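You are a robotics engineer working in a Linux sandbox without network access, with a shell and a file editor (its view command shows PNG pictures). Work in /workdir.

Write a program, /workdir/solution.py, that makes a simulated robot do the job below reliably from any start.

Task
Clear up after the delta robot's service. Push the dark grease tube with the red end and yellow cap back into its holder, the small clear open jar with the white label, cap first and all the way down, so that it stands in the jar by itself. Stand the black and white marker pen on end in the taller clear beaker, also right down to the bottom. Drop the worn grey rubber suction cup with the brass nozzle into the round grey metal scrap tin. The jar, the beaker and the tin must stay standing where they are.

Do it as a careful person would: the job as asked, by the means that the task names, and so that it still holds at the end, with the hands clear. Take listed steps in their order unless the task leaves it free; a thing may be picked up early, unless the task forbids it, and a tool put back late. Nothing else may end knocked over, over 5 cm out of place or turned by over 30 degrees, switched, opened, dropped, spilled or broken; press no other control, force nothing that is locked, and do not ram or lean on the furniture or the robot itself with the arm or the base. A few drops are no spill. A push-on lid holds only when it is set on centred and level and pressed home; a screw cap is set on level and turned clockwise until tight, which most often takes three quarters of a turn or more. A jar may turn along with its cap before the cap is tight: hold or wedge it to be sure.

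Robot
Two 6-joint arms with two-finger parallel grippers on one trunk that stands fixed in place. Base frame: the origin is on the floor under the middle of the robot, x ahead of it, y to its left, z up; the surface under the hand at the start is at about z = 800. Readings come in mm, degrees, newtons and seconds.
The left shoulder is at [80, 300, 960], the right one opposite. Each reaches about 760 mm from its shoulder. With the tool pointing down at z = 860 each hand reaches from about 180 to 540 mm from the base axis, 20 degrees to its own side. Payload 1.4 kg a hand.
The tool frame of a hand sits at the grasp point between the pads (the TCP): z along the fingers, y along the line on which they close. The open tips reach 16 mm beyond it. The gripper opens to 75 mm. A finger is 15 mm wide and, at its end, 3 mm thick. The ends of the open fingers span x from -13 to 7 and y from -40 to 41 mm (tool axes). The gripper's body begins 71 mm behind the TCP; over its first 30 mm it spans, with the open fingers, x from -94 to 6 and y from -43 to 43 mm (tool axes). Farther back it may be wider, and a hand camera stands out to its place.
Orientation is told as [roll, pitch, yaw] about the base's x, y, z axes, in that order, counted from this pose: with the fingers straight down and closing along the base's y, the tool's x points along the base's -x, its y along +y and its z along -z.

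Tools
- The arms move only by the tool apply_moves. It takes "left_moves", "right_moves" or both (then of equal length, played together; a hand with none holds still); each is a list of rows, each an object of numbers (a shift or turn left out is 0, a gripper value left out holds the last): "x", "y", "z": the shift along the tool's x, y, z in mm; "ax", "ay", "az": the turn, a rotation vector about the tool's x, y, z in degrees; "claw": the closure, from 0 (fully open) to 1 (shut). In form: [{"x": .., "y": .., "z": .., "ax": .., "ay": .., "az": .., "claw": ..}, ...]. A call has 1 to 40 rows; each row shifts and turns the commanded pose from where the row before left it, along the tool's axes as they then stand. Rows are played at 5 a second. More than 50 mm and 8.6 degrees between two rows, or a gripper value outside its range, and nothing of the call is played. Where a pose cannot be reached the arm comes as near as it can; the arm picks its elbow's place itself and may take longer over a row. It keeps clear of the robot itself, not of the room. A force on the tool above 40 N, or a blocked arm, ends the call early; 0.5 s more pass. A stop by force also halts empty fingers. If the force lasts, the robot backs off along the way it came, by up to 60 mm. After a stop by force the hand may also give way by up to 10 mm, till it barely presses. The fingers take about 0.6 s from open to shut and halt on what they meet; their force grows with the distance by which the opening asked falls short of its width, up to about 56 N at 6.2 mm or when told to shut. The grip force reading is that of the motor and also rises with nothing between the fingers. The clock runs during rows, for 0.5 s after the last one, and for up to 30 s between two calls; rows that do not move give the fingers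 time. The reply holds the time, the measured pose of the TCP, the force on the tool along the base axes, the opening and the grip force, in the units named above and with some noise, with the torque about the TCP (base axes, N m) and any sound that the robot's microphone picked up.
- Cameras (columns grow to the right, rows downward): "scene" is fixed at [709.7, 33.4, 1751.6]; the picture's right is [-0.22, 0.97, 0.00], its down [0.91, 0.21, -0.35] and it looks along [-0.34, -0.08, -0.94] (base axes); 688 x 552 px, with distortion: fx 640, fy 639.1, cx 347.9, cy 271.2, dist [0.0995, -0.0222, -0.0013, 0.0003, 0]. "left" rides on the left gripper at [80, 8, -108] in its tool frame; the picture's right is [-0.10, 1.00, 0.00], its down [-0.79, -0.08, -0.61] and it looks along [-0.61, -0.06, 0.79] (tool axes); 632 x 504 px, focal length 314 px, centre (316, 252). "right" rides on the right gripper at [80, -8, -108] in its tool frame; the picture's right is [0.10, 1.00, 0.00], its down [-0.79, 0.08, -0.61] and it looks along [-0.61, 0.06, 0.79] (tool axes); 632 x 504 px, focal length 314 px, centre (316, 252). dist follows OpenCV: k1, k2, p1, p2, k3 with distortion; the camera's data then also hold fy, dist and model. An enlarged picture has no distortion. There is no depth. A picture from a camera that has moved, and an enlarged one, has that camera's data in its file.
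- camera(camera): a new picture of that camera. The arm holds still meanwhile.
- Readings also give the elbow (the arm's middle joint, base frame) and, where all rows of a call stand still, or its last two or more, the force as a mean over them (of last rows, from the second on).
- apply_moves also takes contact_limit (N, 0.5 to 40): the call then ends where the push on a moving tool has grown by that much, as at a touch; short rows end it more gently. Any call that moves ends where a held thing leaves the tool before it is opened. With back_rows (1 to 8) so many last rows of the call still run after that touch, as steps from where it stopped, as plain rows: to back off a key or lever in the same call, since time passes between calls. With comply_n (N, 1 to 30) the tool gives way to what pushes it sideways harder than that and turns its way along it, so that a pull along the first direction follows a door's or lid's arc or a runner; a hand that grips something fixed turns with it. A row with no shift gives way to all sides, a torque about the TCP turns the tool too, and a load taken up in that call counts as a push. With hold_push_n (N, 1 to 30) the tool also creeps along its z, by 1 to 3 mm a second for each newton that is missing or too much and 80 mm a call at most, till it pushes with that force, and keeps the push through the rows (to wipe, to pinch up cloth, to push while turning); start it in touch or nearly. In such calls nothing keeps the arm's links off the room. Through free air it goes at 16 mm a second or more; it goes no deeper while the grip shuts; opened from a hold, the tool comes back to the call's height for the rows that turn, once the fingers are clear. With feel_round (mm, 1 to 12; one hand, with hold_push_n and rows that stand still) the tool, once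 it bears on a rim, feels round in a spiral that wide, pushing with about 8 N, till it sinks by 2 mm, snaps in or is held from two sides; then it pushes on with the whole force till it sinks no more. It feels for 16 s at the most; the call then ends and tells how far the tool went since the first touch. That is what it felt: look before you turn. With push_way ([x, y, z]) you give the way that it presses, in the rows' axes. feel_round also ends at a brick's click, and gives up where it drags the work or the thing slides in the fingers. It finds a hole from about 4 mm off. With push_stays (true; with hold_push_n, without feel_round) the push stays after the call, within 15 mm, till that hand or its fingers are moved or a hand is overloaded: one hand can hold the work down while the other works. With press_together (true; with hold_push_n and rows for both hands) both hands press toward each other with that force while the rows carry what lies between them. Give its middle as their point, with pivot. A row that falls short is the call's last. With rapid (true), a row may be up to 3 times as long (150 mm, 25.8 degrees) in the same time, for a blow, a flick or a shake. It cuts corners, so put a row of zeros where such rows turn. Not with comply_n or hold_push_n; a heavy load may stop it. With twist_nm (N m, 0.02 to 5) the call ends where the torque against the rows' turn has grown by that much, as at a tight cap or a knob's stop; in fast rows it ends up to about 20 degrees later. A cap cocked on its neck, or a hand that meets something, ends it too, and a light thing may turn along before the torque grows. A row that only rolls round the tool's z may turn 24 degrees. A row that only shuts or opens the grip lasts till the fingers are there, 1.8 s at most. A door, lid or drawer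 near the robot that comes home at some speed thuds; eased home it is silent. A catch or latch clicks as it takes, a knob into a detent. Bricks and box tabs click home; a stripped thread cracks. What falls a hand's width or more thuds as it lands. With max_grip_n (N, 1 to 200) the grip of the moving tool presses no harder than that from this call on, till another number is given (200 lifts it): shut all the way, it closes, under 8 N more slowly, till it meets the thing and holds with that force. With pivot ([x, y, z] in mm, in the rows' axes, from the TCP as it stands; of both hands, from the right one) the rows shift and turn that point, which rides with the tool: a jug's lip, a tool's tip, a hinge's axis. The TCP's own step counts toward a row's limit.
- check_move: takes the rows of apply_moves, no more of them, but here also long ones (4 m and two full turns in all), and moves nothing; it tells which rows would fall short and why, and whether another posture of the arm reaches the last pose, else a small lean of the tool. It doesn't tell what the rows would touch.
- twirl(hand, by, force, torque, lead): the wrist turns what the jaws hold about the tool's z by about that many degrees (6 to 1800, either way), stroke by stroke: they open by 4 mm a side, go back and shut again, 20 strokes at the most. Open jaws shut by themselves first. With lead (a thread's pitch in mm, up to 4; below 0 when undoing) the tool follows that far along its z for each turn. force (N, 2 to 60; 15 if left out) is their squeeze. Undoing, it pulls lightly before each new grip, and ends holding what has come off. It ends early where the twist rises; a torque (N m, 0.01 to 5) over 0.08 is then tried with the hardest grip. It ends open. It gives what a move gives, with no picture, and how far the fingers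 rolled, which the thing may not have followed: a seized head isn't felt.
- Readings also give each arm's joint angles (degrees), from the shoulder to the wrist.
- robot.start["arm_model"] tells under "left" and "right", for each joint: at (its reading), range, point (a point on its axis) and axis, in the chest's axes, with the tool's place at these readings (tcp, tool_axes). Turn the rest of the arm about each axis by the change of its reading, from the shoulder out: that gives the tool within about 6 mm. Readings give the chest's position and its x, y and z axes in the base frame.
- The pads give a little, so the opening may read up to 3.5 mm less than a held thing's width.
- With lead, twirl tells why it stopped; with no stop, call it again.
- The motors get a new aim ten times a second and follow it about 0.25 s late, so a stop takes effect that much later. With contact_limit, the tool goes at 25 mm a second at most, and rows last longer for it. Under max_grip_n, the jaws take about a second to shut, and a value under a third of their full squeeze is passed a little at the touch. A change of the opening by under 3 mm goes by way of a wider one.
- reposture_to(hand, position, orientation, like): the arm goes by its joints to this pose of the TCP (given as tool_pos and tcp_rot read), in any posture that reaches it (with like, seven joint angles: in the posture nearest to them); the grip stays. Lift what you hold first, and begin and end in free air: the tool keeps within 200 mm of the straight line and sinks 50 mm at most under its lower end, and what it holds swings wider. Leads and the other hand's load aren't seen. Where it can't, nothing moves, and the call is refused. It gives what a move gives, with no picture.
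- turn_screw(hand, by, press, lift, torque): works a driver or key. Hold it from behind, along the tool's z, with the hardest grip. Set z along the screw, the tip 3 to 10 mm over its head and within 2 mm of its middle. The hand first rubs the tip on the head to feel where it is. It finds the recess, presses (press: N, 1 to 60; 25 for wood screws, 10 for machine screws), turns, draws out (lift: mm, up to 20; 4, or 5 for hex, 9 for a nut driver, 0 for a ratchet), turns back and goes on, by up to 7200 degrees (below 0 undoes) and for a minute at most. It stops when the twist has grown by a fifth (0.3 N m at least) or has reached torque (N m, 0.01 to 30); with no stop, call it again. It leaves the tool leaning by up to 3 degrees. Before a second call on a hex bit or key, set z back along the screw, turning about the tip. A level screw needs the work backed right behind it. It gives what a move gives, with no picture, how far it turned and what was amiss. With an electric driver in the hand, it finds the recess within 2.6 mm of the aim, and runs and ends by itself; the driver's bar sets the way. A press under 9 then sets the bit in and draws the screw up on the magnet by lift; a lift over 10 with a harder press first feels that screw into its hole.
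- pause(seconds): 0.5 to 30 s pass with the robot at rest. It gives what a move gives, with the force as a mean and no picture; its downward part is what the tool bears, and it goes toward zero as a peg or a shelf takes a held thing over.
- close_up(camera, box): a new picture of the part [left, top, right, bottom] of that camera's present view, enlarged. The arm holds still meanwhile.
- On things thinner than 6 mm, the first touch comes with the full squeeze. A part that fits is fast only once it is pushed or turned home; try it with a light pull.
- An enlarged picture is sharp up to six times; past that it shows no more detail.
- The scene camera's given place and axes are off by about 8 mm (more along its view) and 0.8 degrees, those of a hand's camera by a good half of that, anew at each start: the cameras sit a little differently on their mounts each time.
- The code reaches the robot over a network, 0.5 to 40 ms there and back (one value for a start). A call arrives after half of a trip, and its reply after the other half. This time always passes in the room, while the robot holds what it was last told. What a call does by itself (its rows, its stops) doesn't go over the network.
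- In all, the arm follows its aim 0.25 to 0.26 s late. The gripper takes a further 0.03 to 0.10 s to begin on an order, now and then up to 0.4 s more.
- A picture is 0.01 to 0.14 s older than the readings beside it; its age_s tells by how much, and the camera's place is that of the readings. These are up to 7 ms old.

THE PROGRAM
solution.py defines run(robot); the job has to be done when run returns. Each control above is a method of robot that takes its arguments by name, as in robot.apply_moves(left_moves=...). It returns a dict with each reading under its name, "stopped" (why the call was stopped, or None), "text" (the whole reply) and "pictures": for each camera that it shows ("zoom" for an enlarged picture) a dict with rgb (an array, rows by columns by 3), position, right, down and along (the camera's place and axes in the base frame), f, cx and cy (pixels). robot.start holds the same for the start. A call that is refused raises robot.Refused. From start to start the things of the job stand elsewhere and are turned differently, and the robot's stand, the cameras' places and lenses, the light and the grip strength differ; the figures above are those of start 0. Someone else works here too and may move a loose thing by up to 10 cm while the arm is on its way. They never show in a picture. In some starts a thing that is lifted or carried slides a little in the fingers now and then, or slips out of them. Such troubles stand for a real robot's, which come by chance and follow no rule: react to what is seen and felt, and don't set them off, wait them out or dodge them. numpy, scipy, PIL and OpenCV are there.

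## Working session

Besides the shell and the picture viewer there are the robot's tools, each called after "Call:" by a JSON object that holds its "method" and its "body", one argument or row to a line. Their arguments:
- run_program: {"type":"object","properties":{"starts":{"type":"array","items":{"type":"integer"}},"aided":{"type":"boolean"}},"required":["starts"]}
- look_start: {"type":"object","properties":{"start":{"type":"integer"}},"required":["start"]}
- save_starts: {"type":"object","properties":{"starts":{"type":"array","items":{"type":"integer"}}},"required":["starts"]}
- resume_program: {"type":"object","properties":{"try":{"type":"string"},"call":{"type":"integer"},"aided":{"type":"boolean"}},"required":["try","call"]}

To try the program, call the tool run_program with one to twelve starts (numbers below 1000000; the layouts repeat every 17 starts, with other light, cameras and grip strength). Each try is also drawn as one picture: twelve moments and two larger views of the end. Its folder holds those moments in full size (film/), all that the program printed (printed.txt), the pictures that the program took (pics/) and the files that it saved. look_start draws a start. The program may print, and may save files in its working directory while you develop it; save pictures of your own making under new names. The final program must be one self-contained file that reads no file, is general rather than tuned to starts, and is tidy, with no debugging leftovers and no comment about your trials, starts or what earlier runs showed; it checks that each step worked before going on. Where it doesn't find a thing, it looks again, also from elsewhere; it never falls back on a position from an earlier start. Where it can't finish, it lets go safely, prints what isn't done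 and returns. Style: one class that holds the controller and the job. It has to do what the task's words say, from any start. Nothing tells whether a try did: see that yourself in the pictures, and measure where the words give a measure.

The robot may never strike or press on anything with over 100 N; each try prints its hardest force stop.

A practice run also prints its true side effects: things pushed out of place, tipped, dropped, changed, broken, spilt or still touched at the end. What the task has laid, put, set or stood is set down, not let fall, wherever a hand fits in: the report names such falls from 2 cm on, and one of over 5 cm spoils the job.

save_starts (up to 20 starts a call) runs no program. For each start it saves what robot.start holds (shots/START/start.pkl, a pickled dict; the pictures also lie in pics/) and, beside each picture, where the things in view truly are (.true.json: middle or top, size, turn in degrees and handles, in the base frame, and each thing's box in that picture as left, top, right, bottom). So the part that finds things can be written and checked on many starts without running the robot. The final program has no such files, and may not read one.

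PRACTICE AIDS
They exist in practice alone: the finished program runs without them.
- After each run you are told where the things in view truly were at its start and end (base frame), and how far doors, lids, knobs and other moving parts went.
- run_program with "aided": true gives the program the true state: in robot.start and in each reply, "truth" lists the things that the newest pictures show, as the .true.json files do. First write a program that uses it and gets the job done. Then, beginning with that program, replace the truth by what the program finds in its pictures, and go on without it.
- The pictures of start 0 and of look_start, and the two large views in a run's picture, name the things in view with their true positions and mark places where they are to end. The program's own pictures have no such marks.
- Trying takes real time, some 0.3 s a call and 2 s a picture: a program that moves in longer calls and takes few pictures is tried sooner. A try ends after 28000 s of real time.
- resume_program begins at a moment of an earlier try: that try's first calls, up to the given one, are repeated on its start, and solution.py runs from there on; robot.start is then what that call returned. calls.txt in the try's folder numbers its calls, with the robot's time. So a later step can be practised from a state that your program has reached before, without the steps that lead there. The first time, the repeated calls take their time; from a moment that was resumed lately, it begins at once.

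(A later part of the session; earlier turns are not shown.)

```bash
cd /workdir && cat src/p4.py
```

```text
# Grasps

def headings_for(name, pose):
    """The headings from which level fingers can close on a thing."""
    if abs(pose[2, 2]) < 0.8:
        return bearing(pose[:3, 2]) + np.arange(0, 360, 15 if name == "cup" else 180)
    return bearing(pose[:3, 0]) + np.arange(0, 360, 90) if name == "tube" else np.arange(0, 360, 15)


def grasp_pose(name, pose, heading, pitch, roll, hold):
    """The tool round a thing, hold mm along its axis, with the fingertips just off what it rests on."""
    spot = apply(pose, np.multiply.outer(hold, UP))
    tool = shifted(spot) @ about("z", heading) @ about("x", roll) @ pointing(0, pitch)
    tips = apply(tool, [[6, 0, 15], [-4, 0, 15]])[..., 2].min(-1) - abs(tool[..., 2, 1]) * profile(name)[1].max() * 0.8
    return backed(tool, np.maximum(max(lowest(name, pose), TABLE) + 2 - tips, 0) / -tool[..., 2, 2])


def width_in(name, held):
    """The width between the pads of a thing that lies at this pose in the tool frame."""
    z, wide, thick = profile(name)
    back = inv(held)
    wide, thick = (np.interp(back[2, 3], z, half) for half in (wide, thick))
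    return 42.0 if name == "cup" else 2 * np.hypot(wide * back[0, 1], thick * back[1, 1])


def backed(pose, distance):
    return pose @ shifted(np.multiply.outer(distance, -UP))


def raised(pose, height):
    return shifted(np.multiply.outer(height, UP)) @ pose


def withdrawn(tool):
    return raised(backed(tool, 55), 12)


def centred(name, held):
    """A thing's pose in the tool frame once the fingers have drawn it squarely between them."""
    if name == "cup":
        return shifted([0, -apply(held, middle(name))[1], 0]) @ held
    crossing = apply(held, UP * inv(held)[2, 3])
    squared = turned(np.degrees(np.cross(held[:3, 2], unit(held[:3, 2] * [1, 0, 1]))))
    return shifted([0, -crossing[1], 0]) @ around(crossing, squared) @ held


def foot_of(name, held):
    """The point of a held thing that goes over the middle of its holder, and the way up from it, in the tool frame."""
    if name == "cup":
        return apply(held, middle(name)), -UP
    if name == "pen" and inv(held)[2, 3] < length(name) / 2:
        return apply(held, UP * length(name)), -held[:3, 2]
    return held[:3, 3], held[:3, 2]


def setting_pose(name, held, holder, heading, lean, drop):
    """The tool that holds a thing, leaning by lean, drop mm over the middle of its holder's floor."""
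    foot, up = foot_of(name, held)
    ahead = unit(np.cross([0, 1, 0], up))
    tool = about("z", heading) @ about("y", lean) @ frame(np.array([ahead, np.cross(up, ahead), up]))
    place = holder[:3, 3] - apply(tool, foot)
    place[..., 2] = holder[2, 3] + FLOOR + drop - lowest(name, tool @ held)
    return shifted(place) @ tool


def poses_inside(name, holder):
    """The poses that the tube or the pen may take in its holder, and the deviations round them."""
    if name == "tube":
        poses, deviations = about("z", np.arange(0, 180, 30)), (4, 4, 2, 4, 4, 10)
    else:
        poses = np.r_[np.eye(4)[None], about("z", np.arange(0, 360, 45)) @ shifted([-11, 0, 3]) @ about("y", 21)]
        poses, deviations = np.r_[poses, poses @ around(middle(name), about("x", 180))], (6, 6, 2, 5, 5, 1)
    return shifted(holder[:3, 3] + UP * FLOOR) @ poses, deviations


def stands_inside(name, pose, holder):
    """Whether a thing at this pose stands on its holder's floor: the tube on its cap, the pen on either end."""
    ends = apply(pose, np.outer([0, length(name)], UP)) - holder[:3, 3]
    foot = ends[ends[:, 2].argmin() if name == "pen" else 0]
    return foot[2] < FLOOR + 15 and np.linalg.norm(foot[:2]) < profile(HOLDERS[name])[1, 0] and abs(pose[2, 2]) > 0.8


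def crowding(room):
    """The cost of little clearance."""
    return np.maximum(22 - room, 0) ** 2 / 15


def other_hand(hand):
    return "left" if hand == "right" else "right"


def grid(*choices):
    """All combinations of the choices, as one array for each."""
    return [axis.ravel() for axis in np.meshgrid(*choices)]


# Surroundings

def panel_in(view, camera):
    """The pose of the end of the control panel's dark top, found by the light rim round it."""
    sheet = inv(camera) @ shifted([600, -260, TABLE + PANEL.height])
    steps, half = np.linspace(-1, 1, 30), PANEL.width / 2
    sides = [np.c_[half * steps, 0 * steps], *(np.c_[half * side + 0 * steps, 80 * (steps - 1)] for side in (1, -1))]
    points = np.pad(np.concatenate(sides), ((0, 0), (0, 1)))
    inward = np.repeat([[0, -1, 0], [-1, 0, 0], [1, 0, 0]], len(steps), 0)
    kinds = np.full(2 * len(points), DARK)
    edges = edges_of("panel", np.r_[points, points - PANEL.rim * inward], np.r_[inward, -inward], kinds)
    patch = cut_out(view, sheet, 340, 2.0)
    fits = [(*slide(patch, sheet @ turn, edges, 160), turn) for turn in about("z", np.arange(-4, 5))]
    _, shift, turn = max(fits, key=lambda fit: fit[0])
    return camera @ sheet @ shifted(shift) @ turn


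def distance_to_panel(points):
    """How far points, given in the panel's axes, are from its case and from the field of its keys."""
    beyond = np.stack([np.abs(points[..., 0]) - PANEL.width / 2, points[..., 1], points[..., 2]], -1)
    return np.min([np.linalg.norm(np.maximum(beyond - corner, 0), axis=-1) for corner in PANEL.corners], 0)


def trays_in(view, camera, things):
    """A map of the distances to the red and blue trays."""
    view = Record(**{**vars(view), "free": cv2.erode(view.free, np.ones((7, 7)))})
    for name, pose in things.items():
        cover(view, placed(inv(camera) @ pose, filling(name)), 16)
    coloured = view.free * tray_coloured(cv2.GaussianBlur(view.rgb, (0, 0), 1))
    x, y = MAP_CORNER[:, None, None] + MAP_CELL * np.indices(MAP_SHAPE)
    where = pixels(view, apply(inv(camera), np.stack([x, y, np.full(x.shape, TABLE + TRAY_HEIGHT - 7)], -1)))
    marked = cv2.remap(coloured, where.astype(np.float32), None, cv2.INTER_NEAREST)
    marked, free = cv2.morphologyEx(marked, cv2.MORPH_OPEN, np.ones((3, 3))), np.ones(x.shape, np.uint8)
    for hull in map(cv2.convexHull, cv2.findContours(marked, cv2.RETR_EXTERNAL, cv2.CHAIN_APPROX_SIMPLE)[0]):
        if hull[:, 0, 1].min() > 5 and cv2.contourArea(hull) > 200:
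            cv2.fillConvexPoly(free, hull, 0)
    return MAP_CELL * np.clip(cv2.distanceTransform(free, cv2.DIST_L2, 5) - 1, 0, 100)


def dark_spot(view, tin):
    """The radius of the largest dark spot on the light floor of the tin, whose pose is given in the camera's axes."""
    patch = cut_out(view, tin @ shifted(UP * FLOOR), 70, 1.0)
    y, x = np.mgrid[-70:71, -70:71]
    floor = np.stack([x, y, np.full(x.shape, FLOOR)], -1).reshape(-1, 3)
    seen = (np.hypot(x, y) < 41) & (patch.free > 0) & ~hides("tin", inv(tin)[:3, 3], floor).reshape(x.shape)
    grey = patch.rgb.mean(2)
    light = np.median(grey[np.hypot(x, y) > 65]) + np.percentile(np.r_[grey[seen], 0], 90)
    dark = seen & (grey < 0.35 * light)
    _, labels, sizes, _ = cv2.connectedComponentsWithStats((~dark).astype(np.uint8))
    nozzle = sizes[labels, cv2.CC_STAT_AREA] < 300
    return cv2.distanceTransform((dark | nozzle).astype(np.uint8), cv2.DIST_L2, 5).max()


class Job:
    """The controller: what it knows of the robot and the things, how it looks and moves, and the job itself."""

    def __init__(self, robot):
        self.robot = robot
        self.troubles = RuntimeError, np.linalg.LinAlgError, robot.Refused
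        start = robot.start
        self.arms = {hand: make_arm(start["arm_model"][hand], np.array(start["chest position"])) for hand in HANDS}
        blocks = {"scene": (np.zeros(6), SCENE_ERRORS), **{name: (np.zeros(6), np.ones(6)) for name in SHAPES},
                  **{(hand, part): errors for hand in HANDS for part, errors in ARM_ERRORS.items()}}
        self.slots = {key: slice(6 * i, 6 * i + 6) for i, key in enumerate(blocks)}
        self.state = np.concatenate([mean for mean, _ in blocks.values()])
        self.doubt = np.diag(np.concatenate([deviation for _, deviation in blocks.values()]) ** 2)
        self.things, self.taken_from, self.put_away = {}, {}, set()
        self.reading, self.gap, self.last_gap, self.gripping = {}, {}, {}, {}
        self.tried = {hand: [] for hand in HANDS}
        self.panel = self.trays = None
        self.read(start)
        self.aim = dict(self.reading)
        self.lenses = {camera: make_view(picture) for camera, picture in start["pictures"].items()}
        self.mounts = {hand: inv(self.reading[hand]) @ self.lenses[hand].given for hand in HANDS}

    # What is believed

    def read(self, reply):
        """Takes in a reply's readings; what is known of a tool's play fades as it moves."""
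        for hand in HANDS:
            turn = Rotation.from_euler("xyz", reply[hand + "_tcp_rot"], degrees=True).as_matrix() @ DOWNWARD
            reading = frame(turn, reply[hand + "_tool_pos"])
            shift, angle = apart(self.reading.get(hand, reading), reading)
            kept, slot = np.exp(-shift / 150 - angle / 40), self.slots[hand, "play"]
            self.state[slot] *= kept
            self.doubt[slot] *= kept
            self.doubt[:, slot] *= kept
            self.doubt[slot, slot] += np.diag(np.square(ARM_ERRORS["play"][1])) * (1 - kept ** 2)
            self.reading[hand], self.gap[hand] = reading, reply[hand + "_finger_gap"]
            self.gripping[hand] = self.gap[hand] > 1.5 and reply[hand + "_finger_force"] > 5

    def tool(self, hand, state=None, reading=None):
        """Where the tool truly is when it reads so."""
        arm, state = self.arms[hand], self.state if state is None else state
        foot, zeros, give, play = (state[..., self.slots[hand, part]] for part in ("foot", "zeros", "give", "play"))
        angles = solve(arm, self.reading[hand] if reading is None else reading)
        bent = tool_at(arm, angles + zeros + give * torques(arm, angles))
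        return around(arm.points[0], twist(foot)) @ bent @ twist(play)

    def reading_for(self, hand, pose):
        """What the tool reads when it truly is at this pose."""
        reading = pose
        for _ in range(3):
            reading = reading @ inv(self.tool(hand, reading=reading)) @ pose
        return reading

    def camera(self, camera, state=None):
        state = self.state if state is None else state
        if camera == "scene":
            return self.lenses[camera].given @ twist(state[..., self.slots[camera]])
        return self.tool(camera, state) @ self.mounts[camera] @ twist(state[..., self.slots[camera, "mount"]])

    def pose(self, name, state=None):
        state = self.state if state is None else state
        thing = self.things[name]
        pose = thing.pose @ around(middle(name), twist(state[..., self.slots[name]]))
        return self.tool(thing.hand, state) @ pose if thing.hand else pose

    def in_camera(self, camera, name, state):
        pose = self.tool(camera, state) if name == "fingers" else self.pose(name, state)
        return inv(self.camera(camera, state)) @ pose

    def holding(self, name):
        """The hand that holds a thing, or None."""
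        return self.things[name].hand if name in self.things else None

    def load(self, hand):
        """The name of what this hand holds and its pose in the tool frame, or None."""
        for name, thing in self.things.items():
            if thing.hand == hand:
                return name, inv(self.tool(hand)) @ self.pose(name)
        return None

    def free_hands(self):
        return [hand for hand in HANDS if not self.load(hand)]

    def believe(self, name, pose, deviations, hand=None):
        """Starts afresh on a thing; a held thing's pose is given in its hand's tool frame."""
        slot = self.slots[name]
        self.things[name] = Record(pose=pose, hand=hand)
        self.state[slot], self.doubt[slot], self.doubt[:, slot] = 0, 0, 0
        self.loosen(name, deviations)

    def loosen(self, name, deviations):
        slot = self.slots[name]
        self.doubt[slot, slot] += own_axes(name, self.things[name].pose, deviations)

    def linearise(self, view, name, pose, state):
        """How a thing should lie off this pose in a camera, how that varies with the state, and its covariance."""
        probes = state + 0.01 * np.eye(len(state) + 1, len(state), -1)
        offsets = untwist(around(-middle(name), inv(pose) @ self.in_camera(view.camera, name, probes)))
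        slopes = (offsets[1:] - offsets[0]).T / 0.01
        unmodelled = np.eye(6) * 0.01 if name == "fingers" else np.eye(6) * 0.12 + sight_doubt(name, pose)
        return offsets[0], slopes, slopes @ self.doubt @ slopes.T + unmodelled

    def absorb(self, view, name, found, gate=30):
        """Takes a match into the filter, unless it is too far from what is believed."""
        state = self.state
        for _ in range(3):
            offset, slopes, spread = self.linearise(view, name, found.pose, state)
            offset = offset + slopes @ (self.state - state)
            firmness = np.linalg.inv(spread)
            left = np.linalg.inv(found.firmness + firmness)
            change = left @ (found.pull - found.firmness @ offset)
            gain = self.doubt @ slopes.T @ firmness
            state = self.state + gain @ change
        if change @ firmness @ change + (offset + change) @ found.firmness @ (offset + change) > gate:
            return False
        self.state, self.doubt = state, self.doubt - gain @ (spread - left) @ gain.T
        self.doubt = (self.doubt + self.doubt.T) / 2
        return True

    # Looking

    def picture(self, camera, name=None):
        """A new view, enlarged round a thing if one is named, with the robot masked out."""
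        if name:
            lens, centre = self.lenses[camera], apply(self.in_camera(camera, name, self.state), middle(name))
            size = np.array(lens.free.shape[::-1])
            half = size / 2 * np.clip((extent(name) + 40) * lens.f / max(centre[2], 1) / (size[1] / 2), 0.2, 1)
            spot = np.clip(pixels(lens, centre), half, size - half)
            box = [int(edge) for edge in np.r_[spot - half, spot + half]]
            view = make_view(self.robot.close_up(camera=camera, box=box)["pictures"]["zoom"])
        else:
            view = make_view(self.robot.camera(camera=camera)["pictures"][camera])
        return self.masked(view, camera)

    def masked(self, view, camera):
        """The view with what the arms and hands hide marked as not free."""
        view.camera = camera
        if camera in HANDS:
            self.reading[camera] = view.given @ inv(self.mounts[camera])
        for hand, arm in self.arms.items():
            tool = self.tool(hand)
            if hand == camera:
                parts = [placed(tool, part) for part in hand_parts(self.gap[hand])[:4]]
            else:
                parts = arm_parts(arm, solve(arm, tool), self.gap[hand])
            for part in parts:
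                cover(view, placed(inv(self.camera(camera)), part), 1 if hand == camera else 6)
        return view

    def screens(self, view, name):
        """The other things, which may hide this one, as (name, pose in the camera's axes)."""
        others = [(other, self.pose(other)) for other in self.things if other not in (name, "beaker")]
        return [(other, inv(self.camera(view.camera)) @ pose) for other, pose in others + [("panel", self.panel)]]

    def fit(self, view, name, leeway=None):
        """Matches a thing round where it is believed to be, with more leeway if given."""
        expected = self.in_camera(view.camera, name, self.state)
        spread = self.linearise(view, name, expected, self.state)[2]
        if leeway is not None:
            spread = spread + own_axes(name, self.things[name].pose, leeway)
        return match(view, name, expected, spread, [] if name == "fingers" else self.screens(view, name))

    def learn(self, view, skip=()):
        """Refines the beliefs from all things that show clearly in a view, the clearest first."""
        fits = {name: self.fit(view, name) for name in self.things if name not in skip}
        clear = [name for name, found in fits.items() if found.seen > 0.5 and found.score > GOOD[name] + 0.05]
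        for name in sorted(clear, key=lambda name: -fits[name].seen * (fits[name].score - GOOD[name])):
            self.absorb(view, name, fits[name], gate=20)

    def check(self, view, name):
        """Tells whether a thing is "there", has "moved" a little, is "gone", or is "hidden" in this view."""
        leeway = (8, 1, 8, 2, 10, 2) if self.things[name].hand else (12, 12, 0.5, 0.5, 0.5, 8)
        near, wide = self.fit(view, name), self.fit(view, name, leeway)
        better = wide.seen > 0.35 and wide.score > max(near.score + 0.1, GOOD[name] + 0.05)
        if not better and near.seen > 0.25 and near.score > GOOD[name] and self.absorb(view, name, near):
            return "there"
        if wide.seen > 0.35 and wide.score > GOOD[name] + 0.05:
            self.loosen(name, np.multiply(leeway, 2))
            self.absorb(view, name, wide, gate=np.inf)
            return "moved"
        missing = near.score < GOOD[name] * (1 if view.camera == "scene" else 0.6)
        return "gone" if missing and near.seen > (0.3 if self.holding(name) else 0.6) else "hidden"

    def candidates(self, view, name, poses, deviations, scaled=True):
        """Matches a thing round each of these poses, at a free scale or not; gives the plausible fits, best first."""
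        camera, screens, ranked = self.camera(view.camera), self.screens(view, name), []
        for pose in poses:
            expected = inv(camera) @ pose
            doubt = own_axes(name, pose, deviations) + scaled * sight_doubt(name, expected)
            found = match(view, name, expected, doubt, screens)
            if found.seen > 0.35 and found.score > GOOD[name] * 0.8:
                ranked.append((found.score * found.seen ** 0.3, camera @ found.pose))
        return sorted(ranked, key=lambda entry: -entry[0])

    def confirm(self, camera, name, pose, deviations, least):
        """Believes a thing to be at a pose if an enlarged picture bears that out with at least this score."""
        self.believe(name, pose, deviations)
        view = self.picture(camera, name)
        expected = self.in_camera(camera, name, self.state)
        doubt = own_axes(name, pose, np.minimum(deviations, (4, 4, 4, 8, 8, 8))) + sight_doubt(name, expected)
        found = match(view, name, expected, doubt, self.screens(view, name))
        if found.seen > 0.6 and found.score > least and self.absorb(view, name, found, gate=np.inf):
            return True
        del self.things[name]
        return False

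    def is_plausible(self, view, name, pose):
        """Whether a match is neither in a holder's place, nor in the panel's, nor a part of a tray."""
        spot = apply(pose, middle(name))
        for holder in self.things.keys() & HOLDERS.values():
            if np.linalg.norm((spot - self.pose(holder)[:3, 3])[:2]) < profile(holder)[1, 0]:
                return False
        if name in HOLDERS and is_tray(view, name, inv(self.camera(view.camera)) @ pose):
            return False
        return distance_to_panel(apply(inv(self.panel), spot)) > 0

    def find(self, view, name):
        """Searches the whole workspace in a view for a thing at rest."""
        self.things.pop(name, None)
        ranked = []
        for poses in resting(name):
            places = sweep(view, self.camera(view.camera), name, poses)
            places = islice((pose for pose in places if self.is_plausible(view, name, pose)), 5)
            fits = self.candidates(view, name, places, (2, 2, 0.3, 0.7, 0.7, 7))
            ranked += [(score, pose) for score, pose in fits if self.is_plausible(view, name, pose)]
            if ranked and max(score for score, _ in ranked) > GOOD[name] + 0.15:
                break
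        for score, pose in sorted(ranked, key=lambda entry: -entry[0])[:3]:
            level = 0.3 if abs(pose[2, 2]) > 0.95 or name == "pen" else 5
            least = GOOD[name] * (0.85 if score > GOOD[name] + 0.1 else 1)
            if self.confirm(view.camera, name, settled(name, pose), (40, 40, level, level, level, 10), least):
                return True
        return False
```

```bash
cd /workdir && cat src/p5.py
```

```text
    def look(self, camera, *names):
        """Takes a picture, learns from it, and tells for each named thing what check does."""
        view = self.picture(camera)
        self.learn(view, skip=names)
        return [self.check(view, name) for name in names]

    def search(self, name):
        """Looks for a thing in a new view of the scene, with any load moved aside, then from each free hand."""
        for hand in filter(self.load, HANDS):
            self.step_aside(hand)
        if self.find(self.picture("scene"), name):
            return True
        for hand in self.free_hands():
            side = HANDS[hand]
            for y, heading in ((75, 45), (225, 15)):
                self.travel(hand, shifted([400, side * y, 1070]) @ pointing(-side * heading, 30), FULL_GAP)
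                view = self.picture(hand)
                self.learn(view)
                if self.find(view, name):
                    break
            self.park(hand)
            if name in self.things or self.find(self.picture("scene"), name):
                return True
        return False

    def survey(self, *needed):
        """Brings the things on the table up to date; the needed ones have to be found."""
        view, parked = self.picture("scene"), not any(map(self.load, HANDS))
        if parked:
            self.panel = panel_in(view, self.camera("scene"))
        for name in ("jar", "tin", "cup", "pen", "tube", "beaker"):
            if name in self.put_away or self.holding(name):
                continue
            if name not in self.things or self.check(view, name) == "gone":
                self.find(view, name)
        if parked:
            self.trays = trays_in(view, self.camera("scene"), {name: self.pose(name) for name in self.things})
        for name in needed:
            if name not in self.things and not self.search(name):
                raise RuntimeError(f"the {name} is not to be seen")
        for name in self.put_away:
            if HOLDERS[name] in self.things and apart(self.pose(name), self.pose(HOLDERS[name]))[0] > 150:
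                self.presume_inside(name)

    def presume_inside(self, name):
        """Believes a thing to stand in its holder, so that the arms keep clear of it there."""
        self.believe(name, raised(self.pose(HOLDERS[name]), FLOOR), (10, 10, 3, 10, 10, 90))

    def is_inside(self, name):
        """Whether a thing is seen down in its holder."""
        holder = HOLDERS[name]
        self.presume_inside(name)
        if name == "cup":
            return dark_spot(self.picture("scene", holder), self.in_camera("scene", holder, self.state)) > 13
        poses, deviations = poses_inside(name, self.pose(holder))
        for camera in ("scene", *HANDS):
            for score, pose in self.candidates(self.picture(camera, name), name, poses, deviations, scaled=False)[:1]:
                if score > GOOD[name] and stands_inside(name, pose, self.pose(holder)):
                    self.believe(name, pose, (3, 3, 3, 3, 3, 3))
                    return True
        return False

    # Moving

    def joint_room(self, hand, angles):
        """How far an arm is from the limits of its joints; a degree counts as 2 mm."""
        return 2 * slack(self.arms[hand], angles - self.state[self.slots[hand, "zeros"]])

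    def room(self, hand, tools, gap, load=None):
        """The clearance of an arm and its load at these tool poses, from all things and from its own limits."""
        arm = self.arms[hand]
        angles = solve(arm, tools)
        off_shoulder = np.linalg.norm(apply(tools, HAND_CAMERA) - arm.points[1], axis=-1) - 75
        room = np.minimum(self.joint_room(hand, angles), off_shoulder)
        reached = room > -5
        if reached.any():
            parts = arm_parts(arm, angles[reached], gap)
            if load:
                parts.append(placed(tools[reached] @ load[1], filling(load[0])))
            room[reached] = np.minimum(room[reached], self.clearance(hand, np.concatenate(parts, -2)))
        return room

    def clearance(self, hand, balls):
        """How far the balls of an arm are from the table, all that is on it and the other hand.

        The fingertips, which are the smallest balls, may come down to the table.
        """
        points, (x, y, z, radii) = balls[..., :3], np.moveaxis(balls, -1, 0)
        distances = [z - TABLE + 12 * (radii < 6), np.hypot(*np.maximum([FAR_CORNER - x, FAR_CORNER - abs(y)], 0))]
        for name, thing in self.things.items():
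            if thing.hand != hand:
                distances.append(distance_to(name, apply(inv(self.pose(name)), points)))
        if self.trays is not None:
            cells = np.clip((points[..., :2] - MAP_CORNER) // MAP_CELL, 0, np.subtract(MAP_SHAPE, 1)).astype(int)
            distances.append(np.hypot(self.trays[cells[..., 0], cells[..., 1]], np.maximum(z - TABLE - TRAY_HEIGHT, 0)))
            distances.append(distance_to_panel(apply(inv(self.panel), points)))
        other = self.tool(other_hand(hand))
        for centre, radius in (([-10, 0, -20], 60), ([-44, 0, -110], 85), (HAND_CAMERA, 35)):
            distances.append(np.linalg.norm(points - apply(other, centre), axis=-1) - radius)
        return (np.min(distances, 0) - radii).min(-1)

    def play(self, hand, aims, gap=None, rest=1, **options):
        """Sends the arm through these aims; gives why it stopped early, or None."""
        steps = untwist(inv(np.stack([self.aim[hand], *aims])[:-1]) @ aims)
        rows = [dict(zip(("x", "y", "z", "ax", "ay", "az"), step.tolist())) for step in steps]
        rows += [{} for _ in range(rest)]
        if gap is not None:
            rows[0]["claw"] = float(np.clip(1 - gap / FULL_GAP, 0, 1))
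        for first in range(0, len(rows), 40):
            reply = self.robot.apply_moves(**{hand + "_moves": rows[first:first + 40]}, **options)
            self.read(reply)
            stopped = reply["stopped"] or next((key for key in reply if "out of reach" in key), None)
            if stopped:
                self.aim[hand] = self.reading[hand]
                return stopped
        self.aim[hand] = aims[-1]
        return None

    def follow(self, hand, path, pace, gap=None, exact=True):
        """Takes the tool along true poses at pace mm a row, then corrects for the soft joints if it has to be exact.

        On a short way the aim keeps the lead that it has over the reading.
        """
        wanted = self.reading_for(hand, path[-1])
        way = way_along(path)
        most = np.repeat([10, 2], 3) * (way[-1] < 120)
        lead = twist(np.clip(untwist(inv(self.reading[hand]) @ self.aim[hand]), -most, most))
        aims = path @ between(inv(path[0]) @ self.aim[hand], inv(path[-1]) @ wanted @ lead, way / way[-1])
        stopped = self.play(hand, paced(aims, way, pace), gap)
        for _ in range(3 if exact else 0):
            shift, angle = apart(self.reading[hand], wanted)
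            if stopped or shift < 1.2 and angle < 0.8 or shift > 20 or angle > 6:
                break
            stopped = self.play(hand, (self.aim[hand] @ inv(self.reading[hand]) @ wanted)[None])
        if stopped or apart(self.reading[hand], wanted)[0] > 25:
            raise RuntimeError(f"the {hand} arm did not get where it should: {stopped or 'it fell short'}")

    def go(self, hand, goal, pace=12, **options):
        """Goes straight to a pose."""
        self.follow(hand, between(self.tool(hand), goal, np.array([0, 1])), pace, **options)

    def retreat(self, hand, goal):
        """Backs a hand away towards a pose, as far as it gets."""
        with suppress(RuntimeError):
            self.go(hand, goal, exact=False)

    def travel(self, hand, goal, gap=None):
        """Goes to a pose by the shortest of many arcs that keeps clear of everything."""
        arm, load, shares = self.arms[hand], self.load(hand), np.linspace(0, 1, 33)
        ends = np.stack([self.tool(hand), goal])
        line = tool_at(arm, np.linspace(*solve(arm, ends), len(shares)))
        line = line @ between(*(inv(line[[0, -1]]) @ ends), shares)
        width = self.gap[hand] if load else max(self.gap[hand], gap or 0)
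        first, last = self.room(hand, ends, width, load)
        wanted = np.minimum(np.minimum(first + 100 * shares, last + 100 * (1 - shares)) - 2, 36 if load else 28)
        early, late, back, aside = grid(*[(0, 30, 70, 130, 200)] * 2, (0, -50, -120), (0, -90, 90))
        order = np.argsort(early + late + 1.5 * abs(back) + 2 * abs(aside))
        humps = 6.75 * np.stack([shares * (1 - shares) ** 2, shares ** 2 * (1 - shares)])
        best = np.inf, None
        for batch in np.array_split(order, 9):
            level = np.multiply.outer(np.c_[back, aside][batch], humps.sum(0) / 1.69)
            paths = shifted(np.stack([level[:, 0], level[:, 1], np.c_[early, late][batch] @ humps], -1)) @ line
            lacks = np.maximum(wanted - self.room(hand, paths, width, load), 0).max(1).round()
            best = min(best, (lacks.min(), paths[lacks.argmin()]), key=lambda entry: entry[0])
            if best[0] == 0:
                break
        if self.room(hand, best[1], width, load).min() < min(first - 5, last - 5, 6):
            raise RuntimeError(f"there is no clear way for the {hand} arm")
        self.follow(hand, best[1], 18 if load else 28, gap, exact=False)

    def park(self, hand):
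        """Takes a hand out of the way, to where its camera overlooks the table."""
        goal = shifted([255, 280 * HANDS[hand], 1020]) @ pointing(-35 * HANDS[hand], 52)
        if apart(self.tool(hand), goal)[0] > 25:
            self.travel(hand, goal, None if self.load(hand) else FULL_GAP)

    def step_aside(self, hand):
        """Takes a hand and its load to its own side of the table."""
        tool = self.tool(hand)
        x, y, turn = grid((380, 420, 460), HANDS[hand] * np.array([180, 240]), (-30, 0, 30))
        tools = shifted(np.c_[x, y, np.full(len(x), tool[2, 3])]) @ about("z", turn) @ frame(tool[:3, :3])
        self.travel(hand, tools[self.room(hand, tools, self.gap[hand], self.load(hand)).argmax()])

    def set_gap(self, hand, gap, force=200):
        self.play(hand, self.aim[hand][None], gap, rest=3, max_grip_n=force)

    # The job

    def settings(self, hand, name, held):
        """The ways to set a held thing into its holder, as (cost, heading, lean, drop), cheapest first."""
        holder = self.pose(HOLDERS[name])
        heading, lean, drop = grid(np.arange(-120, 121, 10), LEANS[name], DROPS[name])
        tools = setting_pose(name, held, holder, heading, lean, drop)
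        rise = length(HOLDERS[name]) + HOVER - drop
        ways = np.stack([tools, raised(tools, rise / 2), raised(tools, rise), withdrawn(tools)])
        room = self.room(hand, ways, width_in(name, held) + RELEASE[name]).min(0)
        tilt = np.degrees(np.arccos(np.minimum(abs((tools @ held)[:, 2, 2]), 1)))
        tilt = np.maximum(tilt / 8, tilt - 26) if name == "cup" else tilt
        costs = crowding(room) + self.strain(hand, tools) + 0.25 * drop + 0.5 * tilt
        return [(costs[i], heading[i], lean[i], drop[i]) for i in np.argsort(costs) if room[i] > 3]

    def strain(self, hand, tools):
        """A cost for an arm that reaches far, a wrist that is swung or rolled far, and a pose that was tried before."""
        angles = solve(self.arms[hand], tools) - self.arms[hand].at
        costs = 0.03 * abs(angles[..., 4]) + 0.015 * abs(angles[..., 5]) + 0.05 * np.maximum(15 - angles[..., 2], 0)
        for pose in self.tried[hand]:
            shift, angle = apart(pose, tools)
            costs += 6 * ((shift < 20) & (angle < 14))
        return costs

    def grasps(self, hand, name, cramped):
        """The ways to take a thing; cramped ones open less, lean sideways or hold it elsewhere."""
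        pose = self.pose(name)
        standing = abs(pose[2, 2]) > 0.8
        rolls = (-25, -12, 0, 12, 25) if cramped and (name == "cup" or not standing) else (0,)
        holds, spares = (CRAMPED_HOLDS[name], (11,)) if cramped else (HOLDS[name], (32, 22))
        heading, pitch, roll, hold, spare = grid(headings_for(name, pose), np.arange(-45, 61, 5), rolls, holds, spares)
        tools = grasp_pose(name, pose, heading, pitch, roll, hold)
        helds = inv(tools) @ pose
        widths = np.array([width_in(name, held) for held in helds])
        gaps, room = np.minimum(widths.round() + spare, FULL_GAP), np.zeros(len(tools))
        ways = backed(tools, [[0], [25], [STANDOFF]])
        for gap in np.unique(gaps):
            room[gaps == gap] = self.room(hand, ways[:, gaps == gap], gap).min(0)
        possible = (room > (-4 if cramped else 3)) & (self.joint_room(hand, solve(self.arms[hand], ways)).min(0) > 6)
        costs = crowding(room) + self.strain(hand, tools)
        costs += 0.3 * (widths + abs(roll)) + 0.1 * abs(pitch - 40 * standing)
        if name == "cup":
            askew = abs(helds[:, 1, 2])
            costs += askew * (30 - 24 * askew) + 6 * (hold != HOLDS[name][0 if standing else 1])
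        return [Record(cost=costs[i], hand=hand, heading=heading[i], pitch=pitch[i], roll=roll[i], hold=hold[i],
                       gap=gaps[i], held=helds[i]) for i in np.flatnonzero(possible)]

    def all_grasps(self, name, cramped=False):
        """The grasps of the free hands, cheapest first."""
        grasps = [grasp for hand in self.free_hands() for grasp in self.grasps(hand, name, cramped)]
        return sorted(grasps, key=lambda grasp: grasp.cost)

    def choose_grasp(self, name):
        """The grasp that is cheapest together with the setting down that it allows; that cost is infinite for none."""
        grasps = self.all_grasps(name)
        best, onward = (np.inf, grasps[0] if grasps else None), {}
        for grasp in grasps:
            if grasp.cost >= best[0]:
                break
            key = grasp.hand, grasp.hold, *np.round(grasp.held[:3, 2], 1)
            if key not in onward:
                onward[key] = min(self.settings(grasp.hand, name, grasp.held), default=[np.inf])[0]
            best = min(best, (grasp.cost + onward[key], grasp), key=lambda entry: entry[0])
        return best

    def grasp_now(self, name, grasp):
        """The pose of a grasp on the thing as it is now believed to lie."""
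        pose = self.pose(name)
        heading = min(headings_for(name, pose), key=lambda heading: abs((heading - grasp.heading + 180) % 360 - 180))
        return grasp_pose(name, pose, heading, grasp.pitch, grasp.roll, grasp.hold)

    def approach(self, name, grasp):
        """Closes in on a thing step by step, looking before each, till the open fingers are round it."""
        hand = grasp.hand
        planned = self.grasp_now(name, grasp)
        self.tried[hand].append(planned)
        self.travel(hand, backed(planned, STANDOFF), grasp.gap)
        for distance in (STANDOFF, 30, 0, 0):
            status, = self.look(hand, name)
            if distance == STANDOFF and status != "there":
                status, = self.look("scene", name)
            goal = self.grasp_now(name, grasp)
            shift, angle = apart(planned, goal)
            if status == "gone" or shift > (12 if distance == 0 else 40) or angle > 15:
                raise RuntimeError(f"the {name} is no longer where it was")
            planned = goal
            if apart(self.tool(hand), backed(goal, distance))[0] > (8 if distance else 2.5):
                self.go(hand, backed(goal, distance), exact=distance < STANDOFF)

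    def pick(self, name, grasp):
        """Takes a thing, makes sure that the fingers have it, and lifts it."""
        self.approach(name, grasp)
        hand, width = grasp.hand, width_in(name, grasp.held)
        self.set_gap(hand, min(width + 14, grasp.gap), SQUEEZE[name])
        self.set_gap(hand, 0, SQUEEZE[name])
        if not (self.gripping[hand] and width * 0.45 - 2 < self.gap[hand] < width + 16):
            self.set_gap(hand, grasp.gap)
            raise RuntimeError(f"the fingers did not close on the {name}")
        tool, self.taken_from[name], self.last_gap[hand] = self.tool(hand), self.pose(name), self.gap[hand]
        self.believe(name, centred(name, inv(tool) @ self.pose(name)), HELD_DOUBT, hand)
        lifts = np.stack([raised(tool, 35), raised(backed(tool, 25), 15)])
        room = self.room(hand, lifts, self.gap[hand], self.load(hand))
        self.go(hand, lifts[np.minimum(room, 10).argmax()], exact=False)

    def check_load(self, hand, name):
        """Makes sure that a thing is still held, and sees how it lies in the fingers now."""
        if not self.gripping[hand]:
            raise RuntimeError(f"the {name} has slipped out")
        self.loosen(name, (1, 0.2, 1, 0.5, 2, 0.5))
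        view = self.picture(hand)
        if name == "cup":
            self.check(view, name)
        elif abs(self.gap[hand] - self.last_gap[hand]) > 2 or self.check(view, name) == "gone":
            self.trace_slide(name, [view, self.picture(other_hand(hand)), self.picture("scene")])
        self.last_gap[hand] = self.gap[hand]
        return view

    def trace_slide(self, name, views):
        """Searches these views for how far the held tube or pen has slid or swung between the pads."""
        hand = self.holding(name)
        held = self.load(hand)[1]
        turn, slide = grid(SWINGS, (0, 18, 36))
        guesses = about("y", turn) @ shifted(np.outer(-slide, foot_of(name, held)[1])) @ held

        def support(guess):
            self.believe(name, guess, SLID_DOUBT, hand)
            return sum(found.seen * max(found.score - 0.3, 0) for found in (self.fit(view, name) for view in views))

        supports = np.array([support(guess) for guess in guesses]) - 0.0005 * (abs(turn) + slide)
        self.believe(name, guesses[supports.argmax()], SLID_DOUBT, hand)
        for view in sorted(views, key=lambda view: -self.fit(view, name).score):
            self.check(view, name)

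    def check_holder(self, view, holder):
        """Makes sure from a hand's view and the other cameras that a holder is where it is believed to be."""
        before = self.pose(holder)
        self.learn(view, skip=[name for name, thing in self.things.items() if thing.hand or name == holder])
        statuses = [self.check(view, holder), *self.look(other_hand(view.camera), holder), *self.look("scene", holder)]
        gone = statuses[2] == "gone" or "gone" in statuses and "there" not in statuses and holder != "beaker"
        if gone or apart(before, self.pose(holder))[0] > 15:
            raise RuntimeError(f"the {holder} is no longer where it was")

    def place(self, hand, name):
        """Brings a held thing over its holder, lowers it in step by step, looking before each, and lets go."""
        holder = HOLDERS[name]
        self.check_load(hand, name)
        held = self.load(hand)[1]
        ways = self.settings(hand, name, held)
        if not ways:
            self.put_down(hand, name)
            raise RuntimeError(f"the {name} cannot be brought into the {holder} as it was held")
        _, heading, lean, drop = ways[0]

        def target(height):
            return setting_pose(name, self.load(hand)[1], self.pose(holder), heading, lean, height)

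        rim = length(holder) - FLOOR
        self.tried[hand].append(target(drop))
        self.travel(hand, target(rim + HOVER))
        for height in (rim + 8, max(rim - 25, drop), max(drop, 2)):
            self.check_holder(self.check_load(hand, name), holder)
            if name != "cup" and apart(held, self.load(hand)[1])[1] > 12:
                raise RuntimeError(f"the {name} has swung in the fingers")
            if height > rim:
                self.go(hand, target(rim + 20), exact=False)
            self.go(hand, target(height), pace=8)
        if drop == 0:
            self.go(hand, raised(self.tool(hand), -PRESS), pace=4, exact=False)
        self.release(hand, name)
        self.put_away.add(name)

    def ways_down(self, hand, name, swing):
        """The tool's ways to free spots on which its load rests as it did before, and how the load is then held.

        With a swing, the load's far end stays on the table while the hand sinks, which turns it between the pads.
        """
        held, before, gap = self.load(hand)[1], self.taken_from[name], self.gap[hand]
        hold = np.clip(inv(held)[2, 3], 5, length(name) - 5)
        helds = around(apply(held, UP * hold), about("y", np.linspace(0, swing, 5))) @ held
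        far_ends = apply(helds, UP * length(name) * (hold < length(name) / 2))
        x, y, turn, roll = grid(np.arange(370, 531, 40), np.arange(-240, 281, 40), np.arange(0, 360, 30), (0, 180))
        rest = shifted(apply(before, middle(name)) * [-1, -1, 0]) @ before
        tools = shifted(np.c_[x, y, 0 * x]) @ about("z", turn) @ rest @ about("z", roll) @ inv(helds[-1])
        tools = raised(tools, np.clip(TABLE - apply(tools, UP * 16)[:, 2], 0, 20))
        ways = tools[:, None] @ shifted(far_ends[-1] - far_ends)
        room = np.min([self.room(hand, raised(ways[:, 0], 25), gap, (name, held)),
                       self.room(hand, raised(tools, 25), gap, (name, helds[-1])),
                       *self.room(hand, np.stack([tools, withdrawn(tools)]), gap + RELEASE[name])], 0)
        order = np.argsort(crowding(room) + 0.02 * np.add(*apart(self.tool(hand), tools)))
        possible = (room > 3) & (ways[:, 0, 2, 3] >= tools[:, 2, 3])
        return ways[order[possible[order]]][:60:3], helds[-1]

    def put_down(self, hand, name):
        """Sets a held thing back on the table, if possible where it is easy to take."""
        for swing in SWINGS:
            ways, held = self.ways_down(hand, name, swing)
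            if len(ways):
                break
        else:
            raise RuntimeError(f"there is no free spot for the {name}")
        carried, costs = self.load(hand)[1], []
        for way in ways if HOLDERS[name] in self.things else ():
            self.believe(name, way[-1] @ held, np.ones(6))
            costs.append(self.choose_grasp(name)[0])
        self.believe(name, carried, HELD_DOUBT, hand)
        way = ways[np.argmin(costs or 0)]
        self.travel(hand, raised(way[0], 35))
        self.follow(hand, np.r_[self.tool(hand)[None], raised(way, np.linspace(8, 2, len(way)))], pace=8)
        self.believe(name, held, HELD_DOUBT, hand)
        self.go(hand, raised(self.tool(hand), -PRESS / 2), pace=4, exact=False)
        self.release(hand, name)

    def release(self, hand, name):
        """Lets go of a thing and backs away from it."""
        pose = self.pose(name)
        self.set_gap(hand, self.gap[hand] + RELEASE[name])
        self.believe(name, pose, (4, 4, 3, 5, 5, 5))
        self.retreat(hand, withdrawn(self.tool(hand)))

    def recover(self):
        """Lifts a load clear of the holders, forgets one that is lost, and parks the free hands."""
        for hand in HANDS:
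            if self.load(hand):
                name = self.load(hand)[0]
                self.retreat(hand, raised(self.tool(hand), max(TABLE + 125 - lowest(name, self.pose(name)), 1)))
                if self.gripping[hand]:
                    continue
                del self.things[name]
            tool = self.tool(hand)
            if tool[0, 3] > 290 and tool[2, 3] < 1000:
                self.retreat(hand, withdrawn(tool))
            self.park(hand)

    def is_done(self, name):
        """Looks over the table and tells whether a thing is in its holder."""
        self.recover()
        self.survey(HOLDERS[name])
        if name in self.things and name not in self.put_away:
            return False
        if self.is_inside(name):
            self.put_away.add(name)
            return True
        self.put_away.discard(name)
        self.things.pop(name, None)
        return False

    def bring(self, name):
        """Takes a thing to its holder, from the table or from the hand that has it."""
        if name not in self.things:
            self.survey(name, HOLDERS[name])
        if not self.holding(name):
            grasp = self.choose_grasp(name)[1] or next(iter(self.all_grasps(name, cramped=True)), None)
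            if grasp is None:
                raise RuntimeError(f"neither hand can get at the {name}")
            self.pick(name, grasp)
        hand = self.holding(name)
        self.place(hand, name)
        self.park(hand)

    def give_up(self, name):
        """Sets a thing down if it is still held, and clears the hands. A lost thing may be in its holder after all."""
        with suppress(*self.troubles):
            if self.holding(name):
                self.put_down(self.holding(name), name)
            self.recover()
        if name not in self.things and HOLDERS[name] in self.things:
            self.presume_inside(name)
            self.put_away.add(name)

    def stow(self, name):
        """Works at one thing till it is seen in its holder; gives what stood in the way if that fails."""
        trouble = "it is not seen there"
        for attempts_left in range(ATTEMPTS, -1, -1):
            try:
                if self.trays is None:
                    self.prepare()
                if self.is_done(name):
                    return None
                if attempts_left:
                    self.bring(name)
            except self.troubles as error:
                trouble = str(error)
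        self.give_up(name)
        return trouble

    def prepare(self):
        """Finds each hand's camera by its fingers, clears the view, and sees the table with all cameras."""
        for hand in HANDS:
            view = make_view(self.robot.start["pictures"][hand])
            view.camera = hand
            found = self.fit(view, "fingers")
            if found.score > 0.5:
                self.absorb(view, "fingers", found)
        for hand in HANDS:
            tool = self.tool(hand)
            self.go(hand, shifted([min(300 - tool[0, 3], 0), 0, 10]) @ tool, pace=25, exact=False)
            self.park(hand)
        self.survey()
        for hand in HANDS:
            self.look(hand)

    def run(self):
        """Stows the things in order, then makes sure that each is still in its holder."""
        troubles = {name: self.stow(name) for name in HOLDERS}
        for name, holder in HOLDERS.items():
            trouble = troubles[name] or self.stow(name)
            if trouble:
                print(f"Not done: the {name} is not in the {holder}: {trouble}.")


def run(robot):
    Job(robot).run()
```

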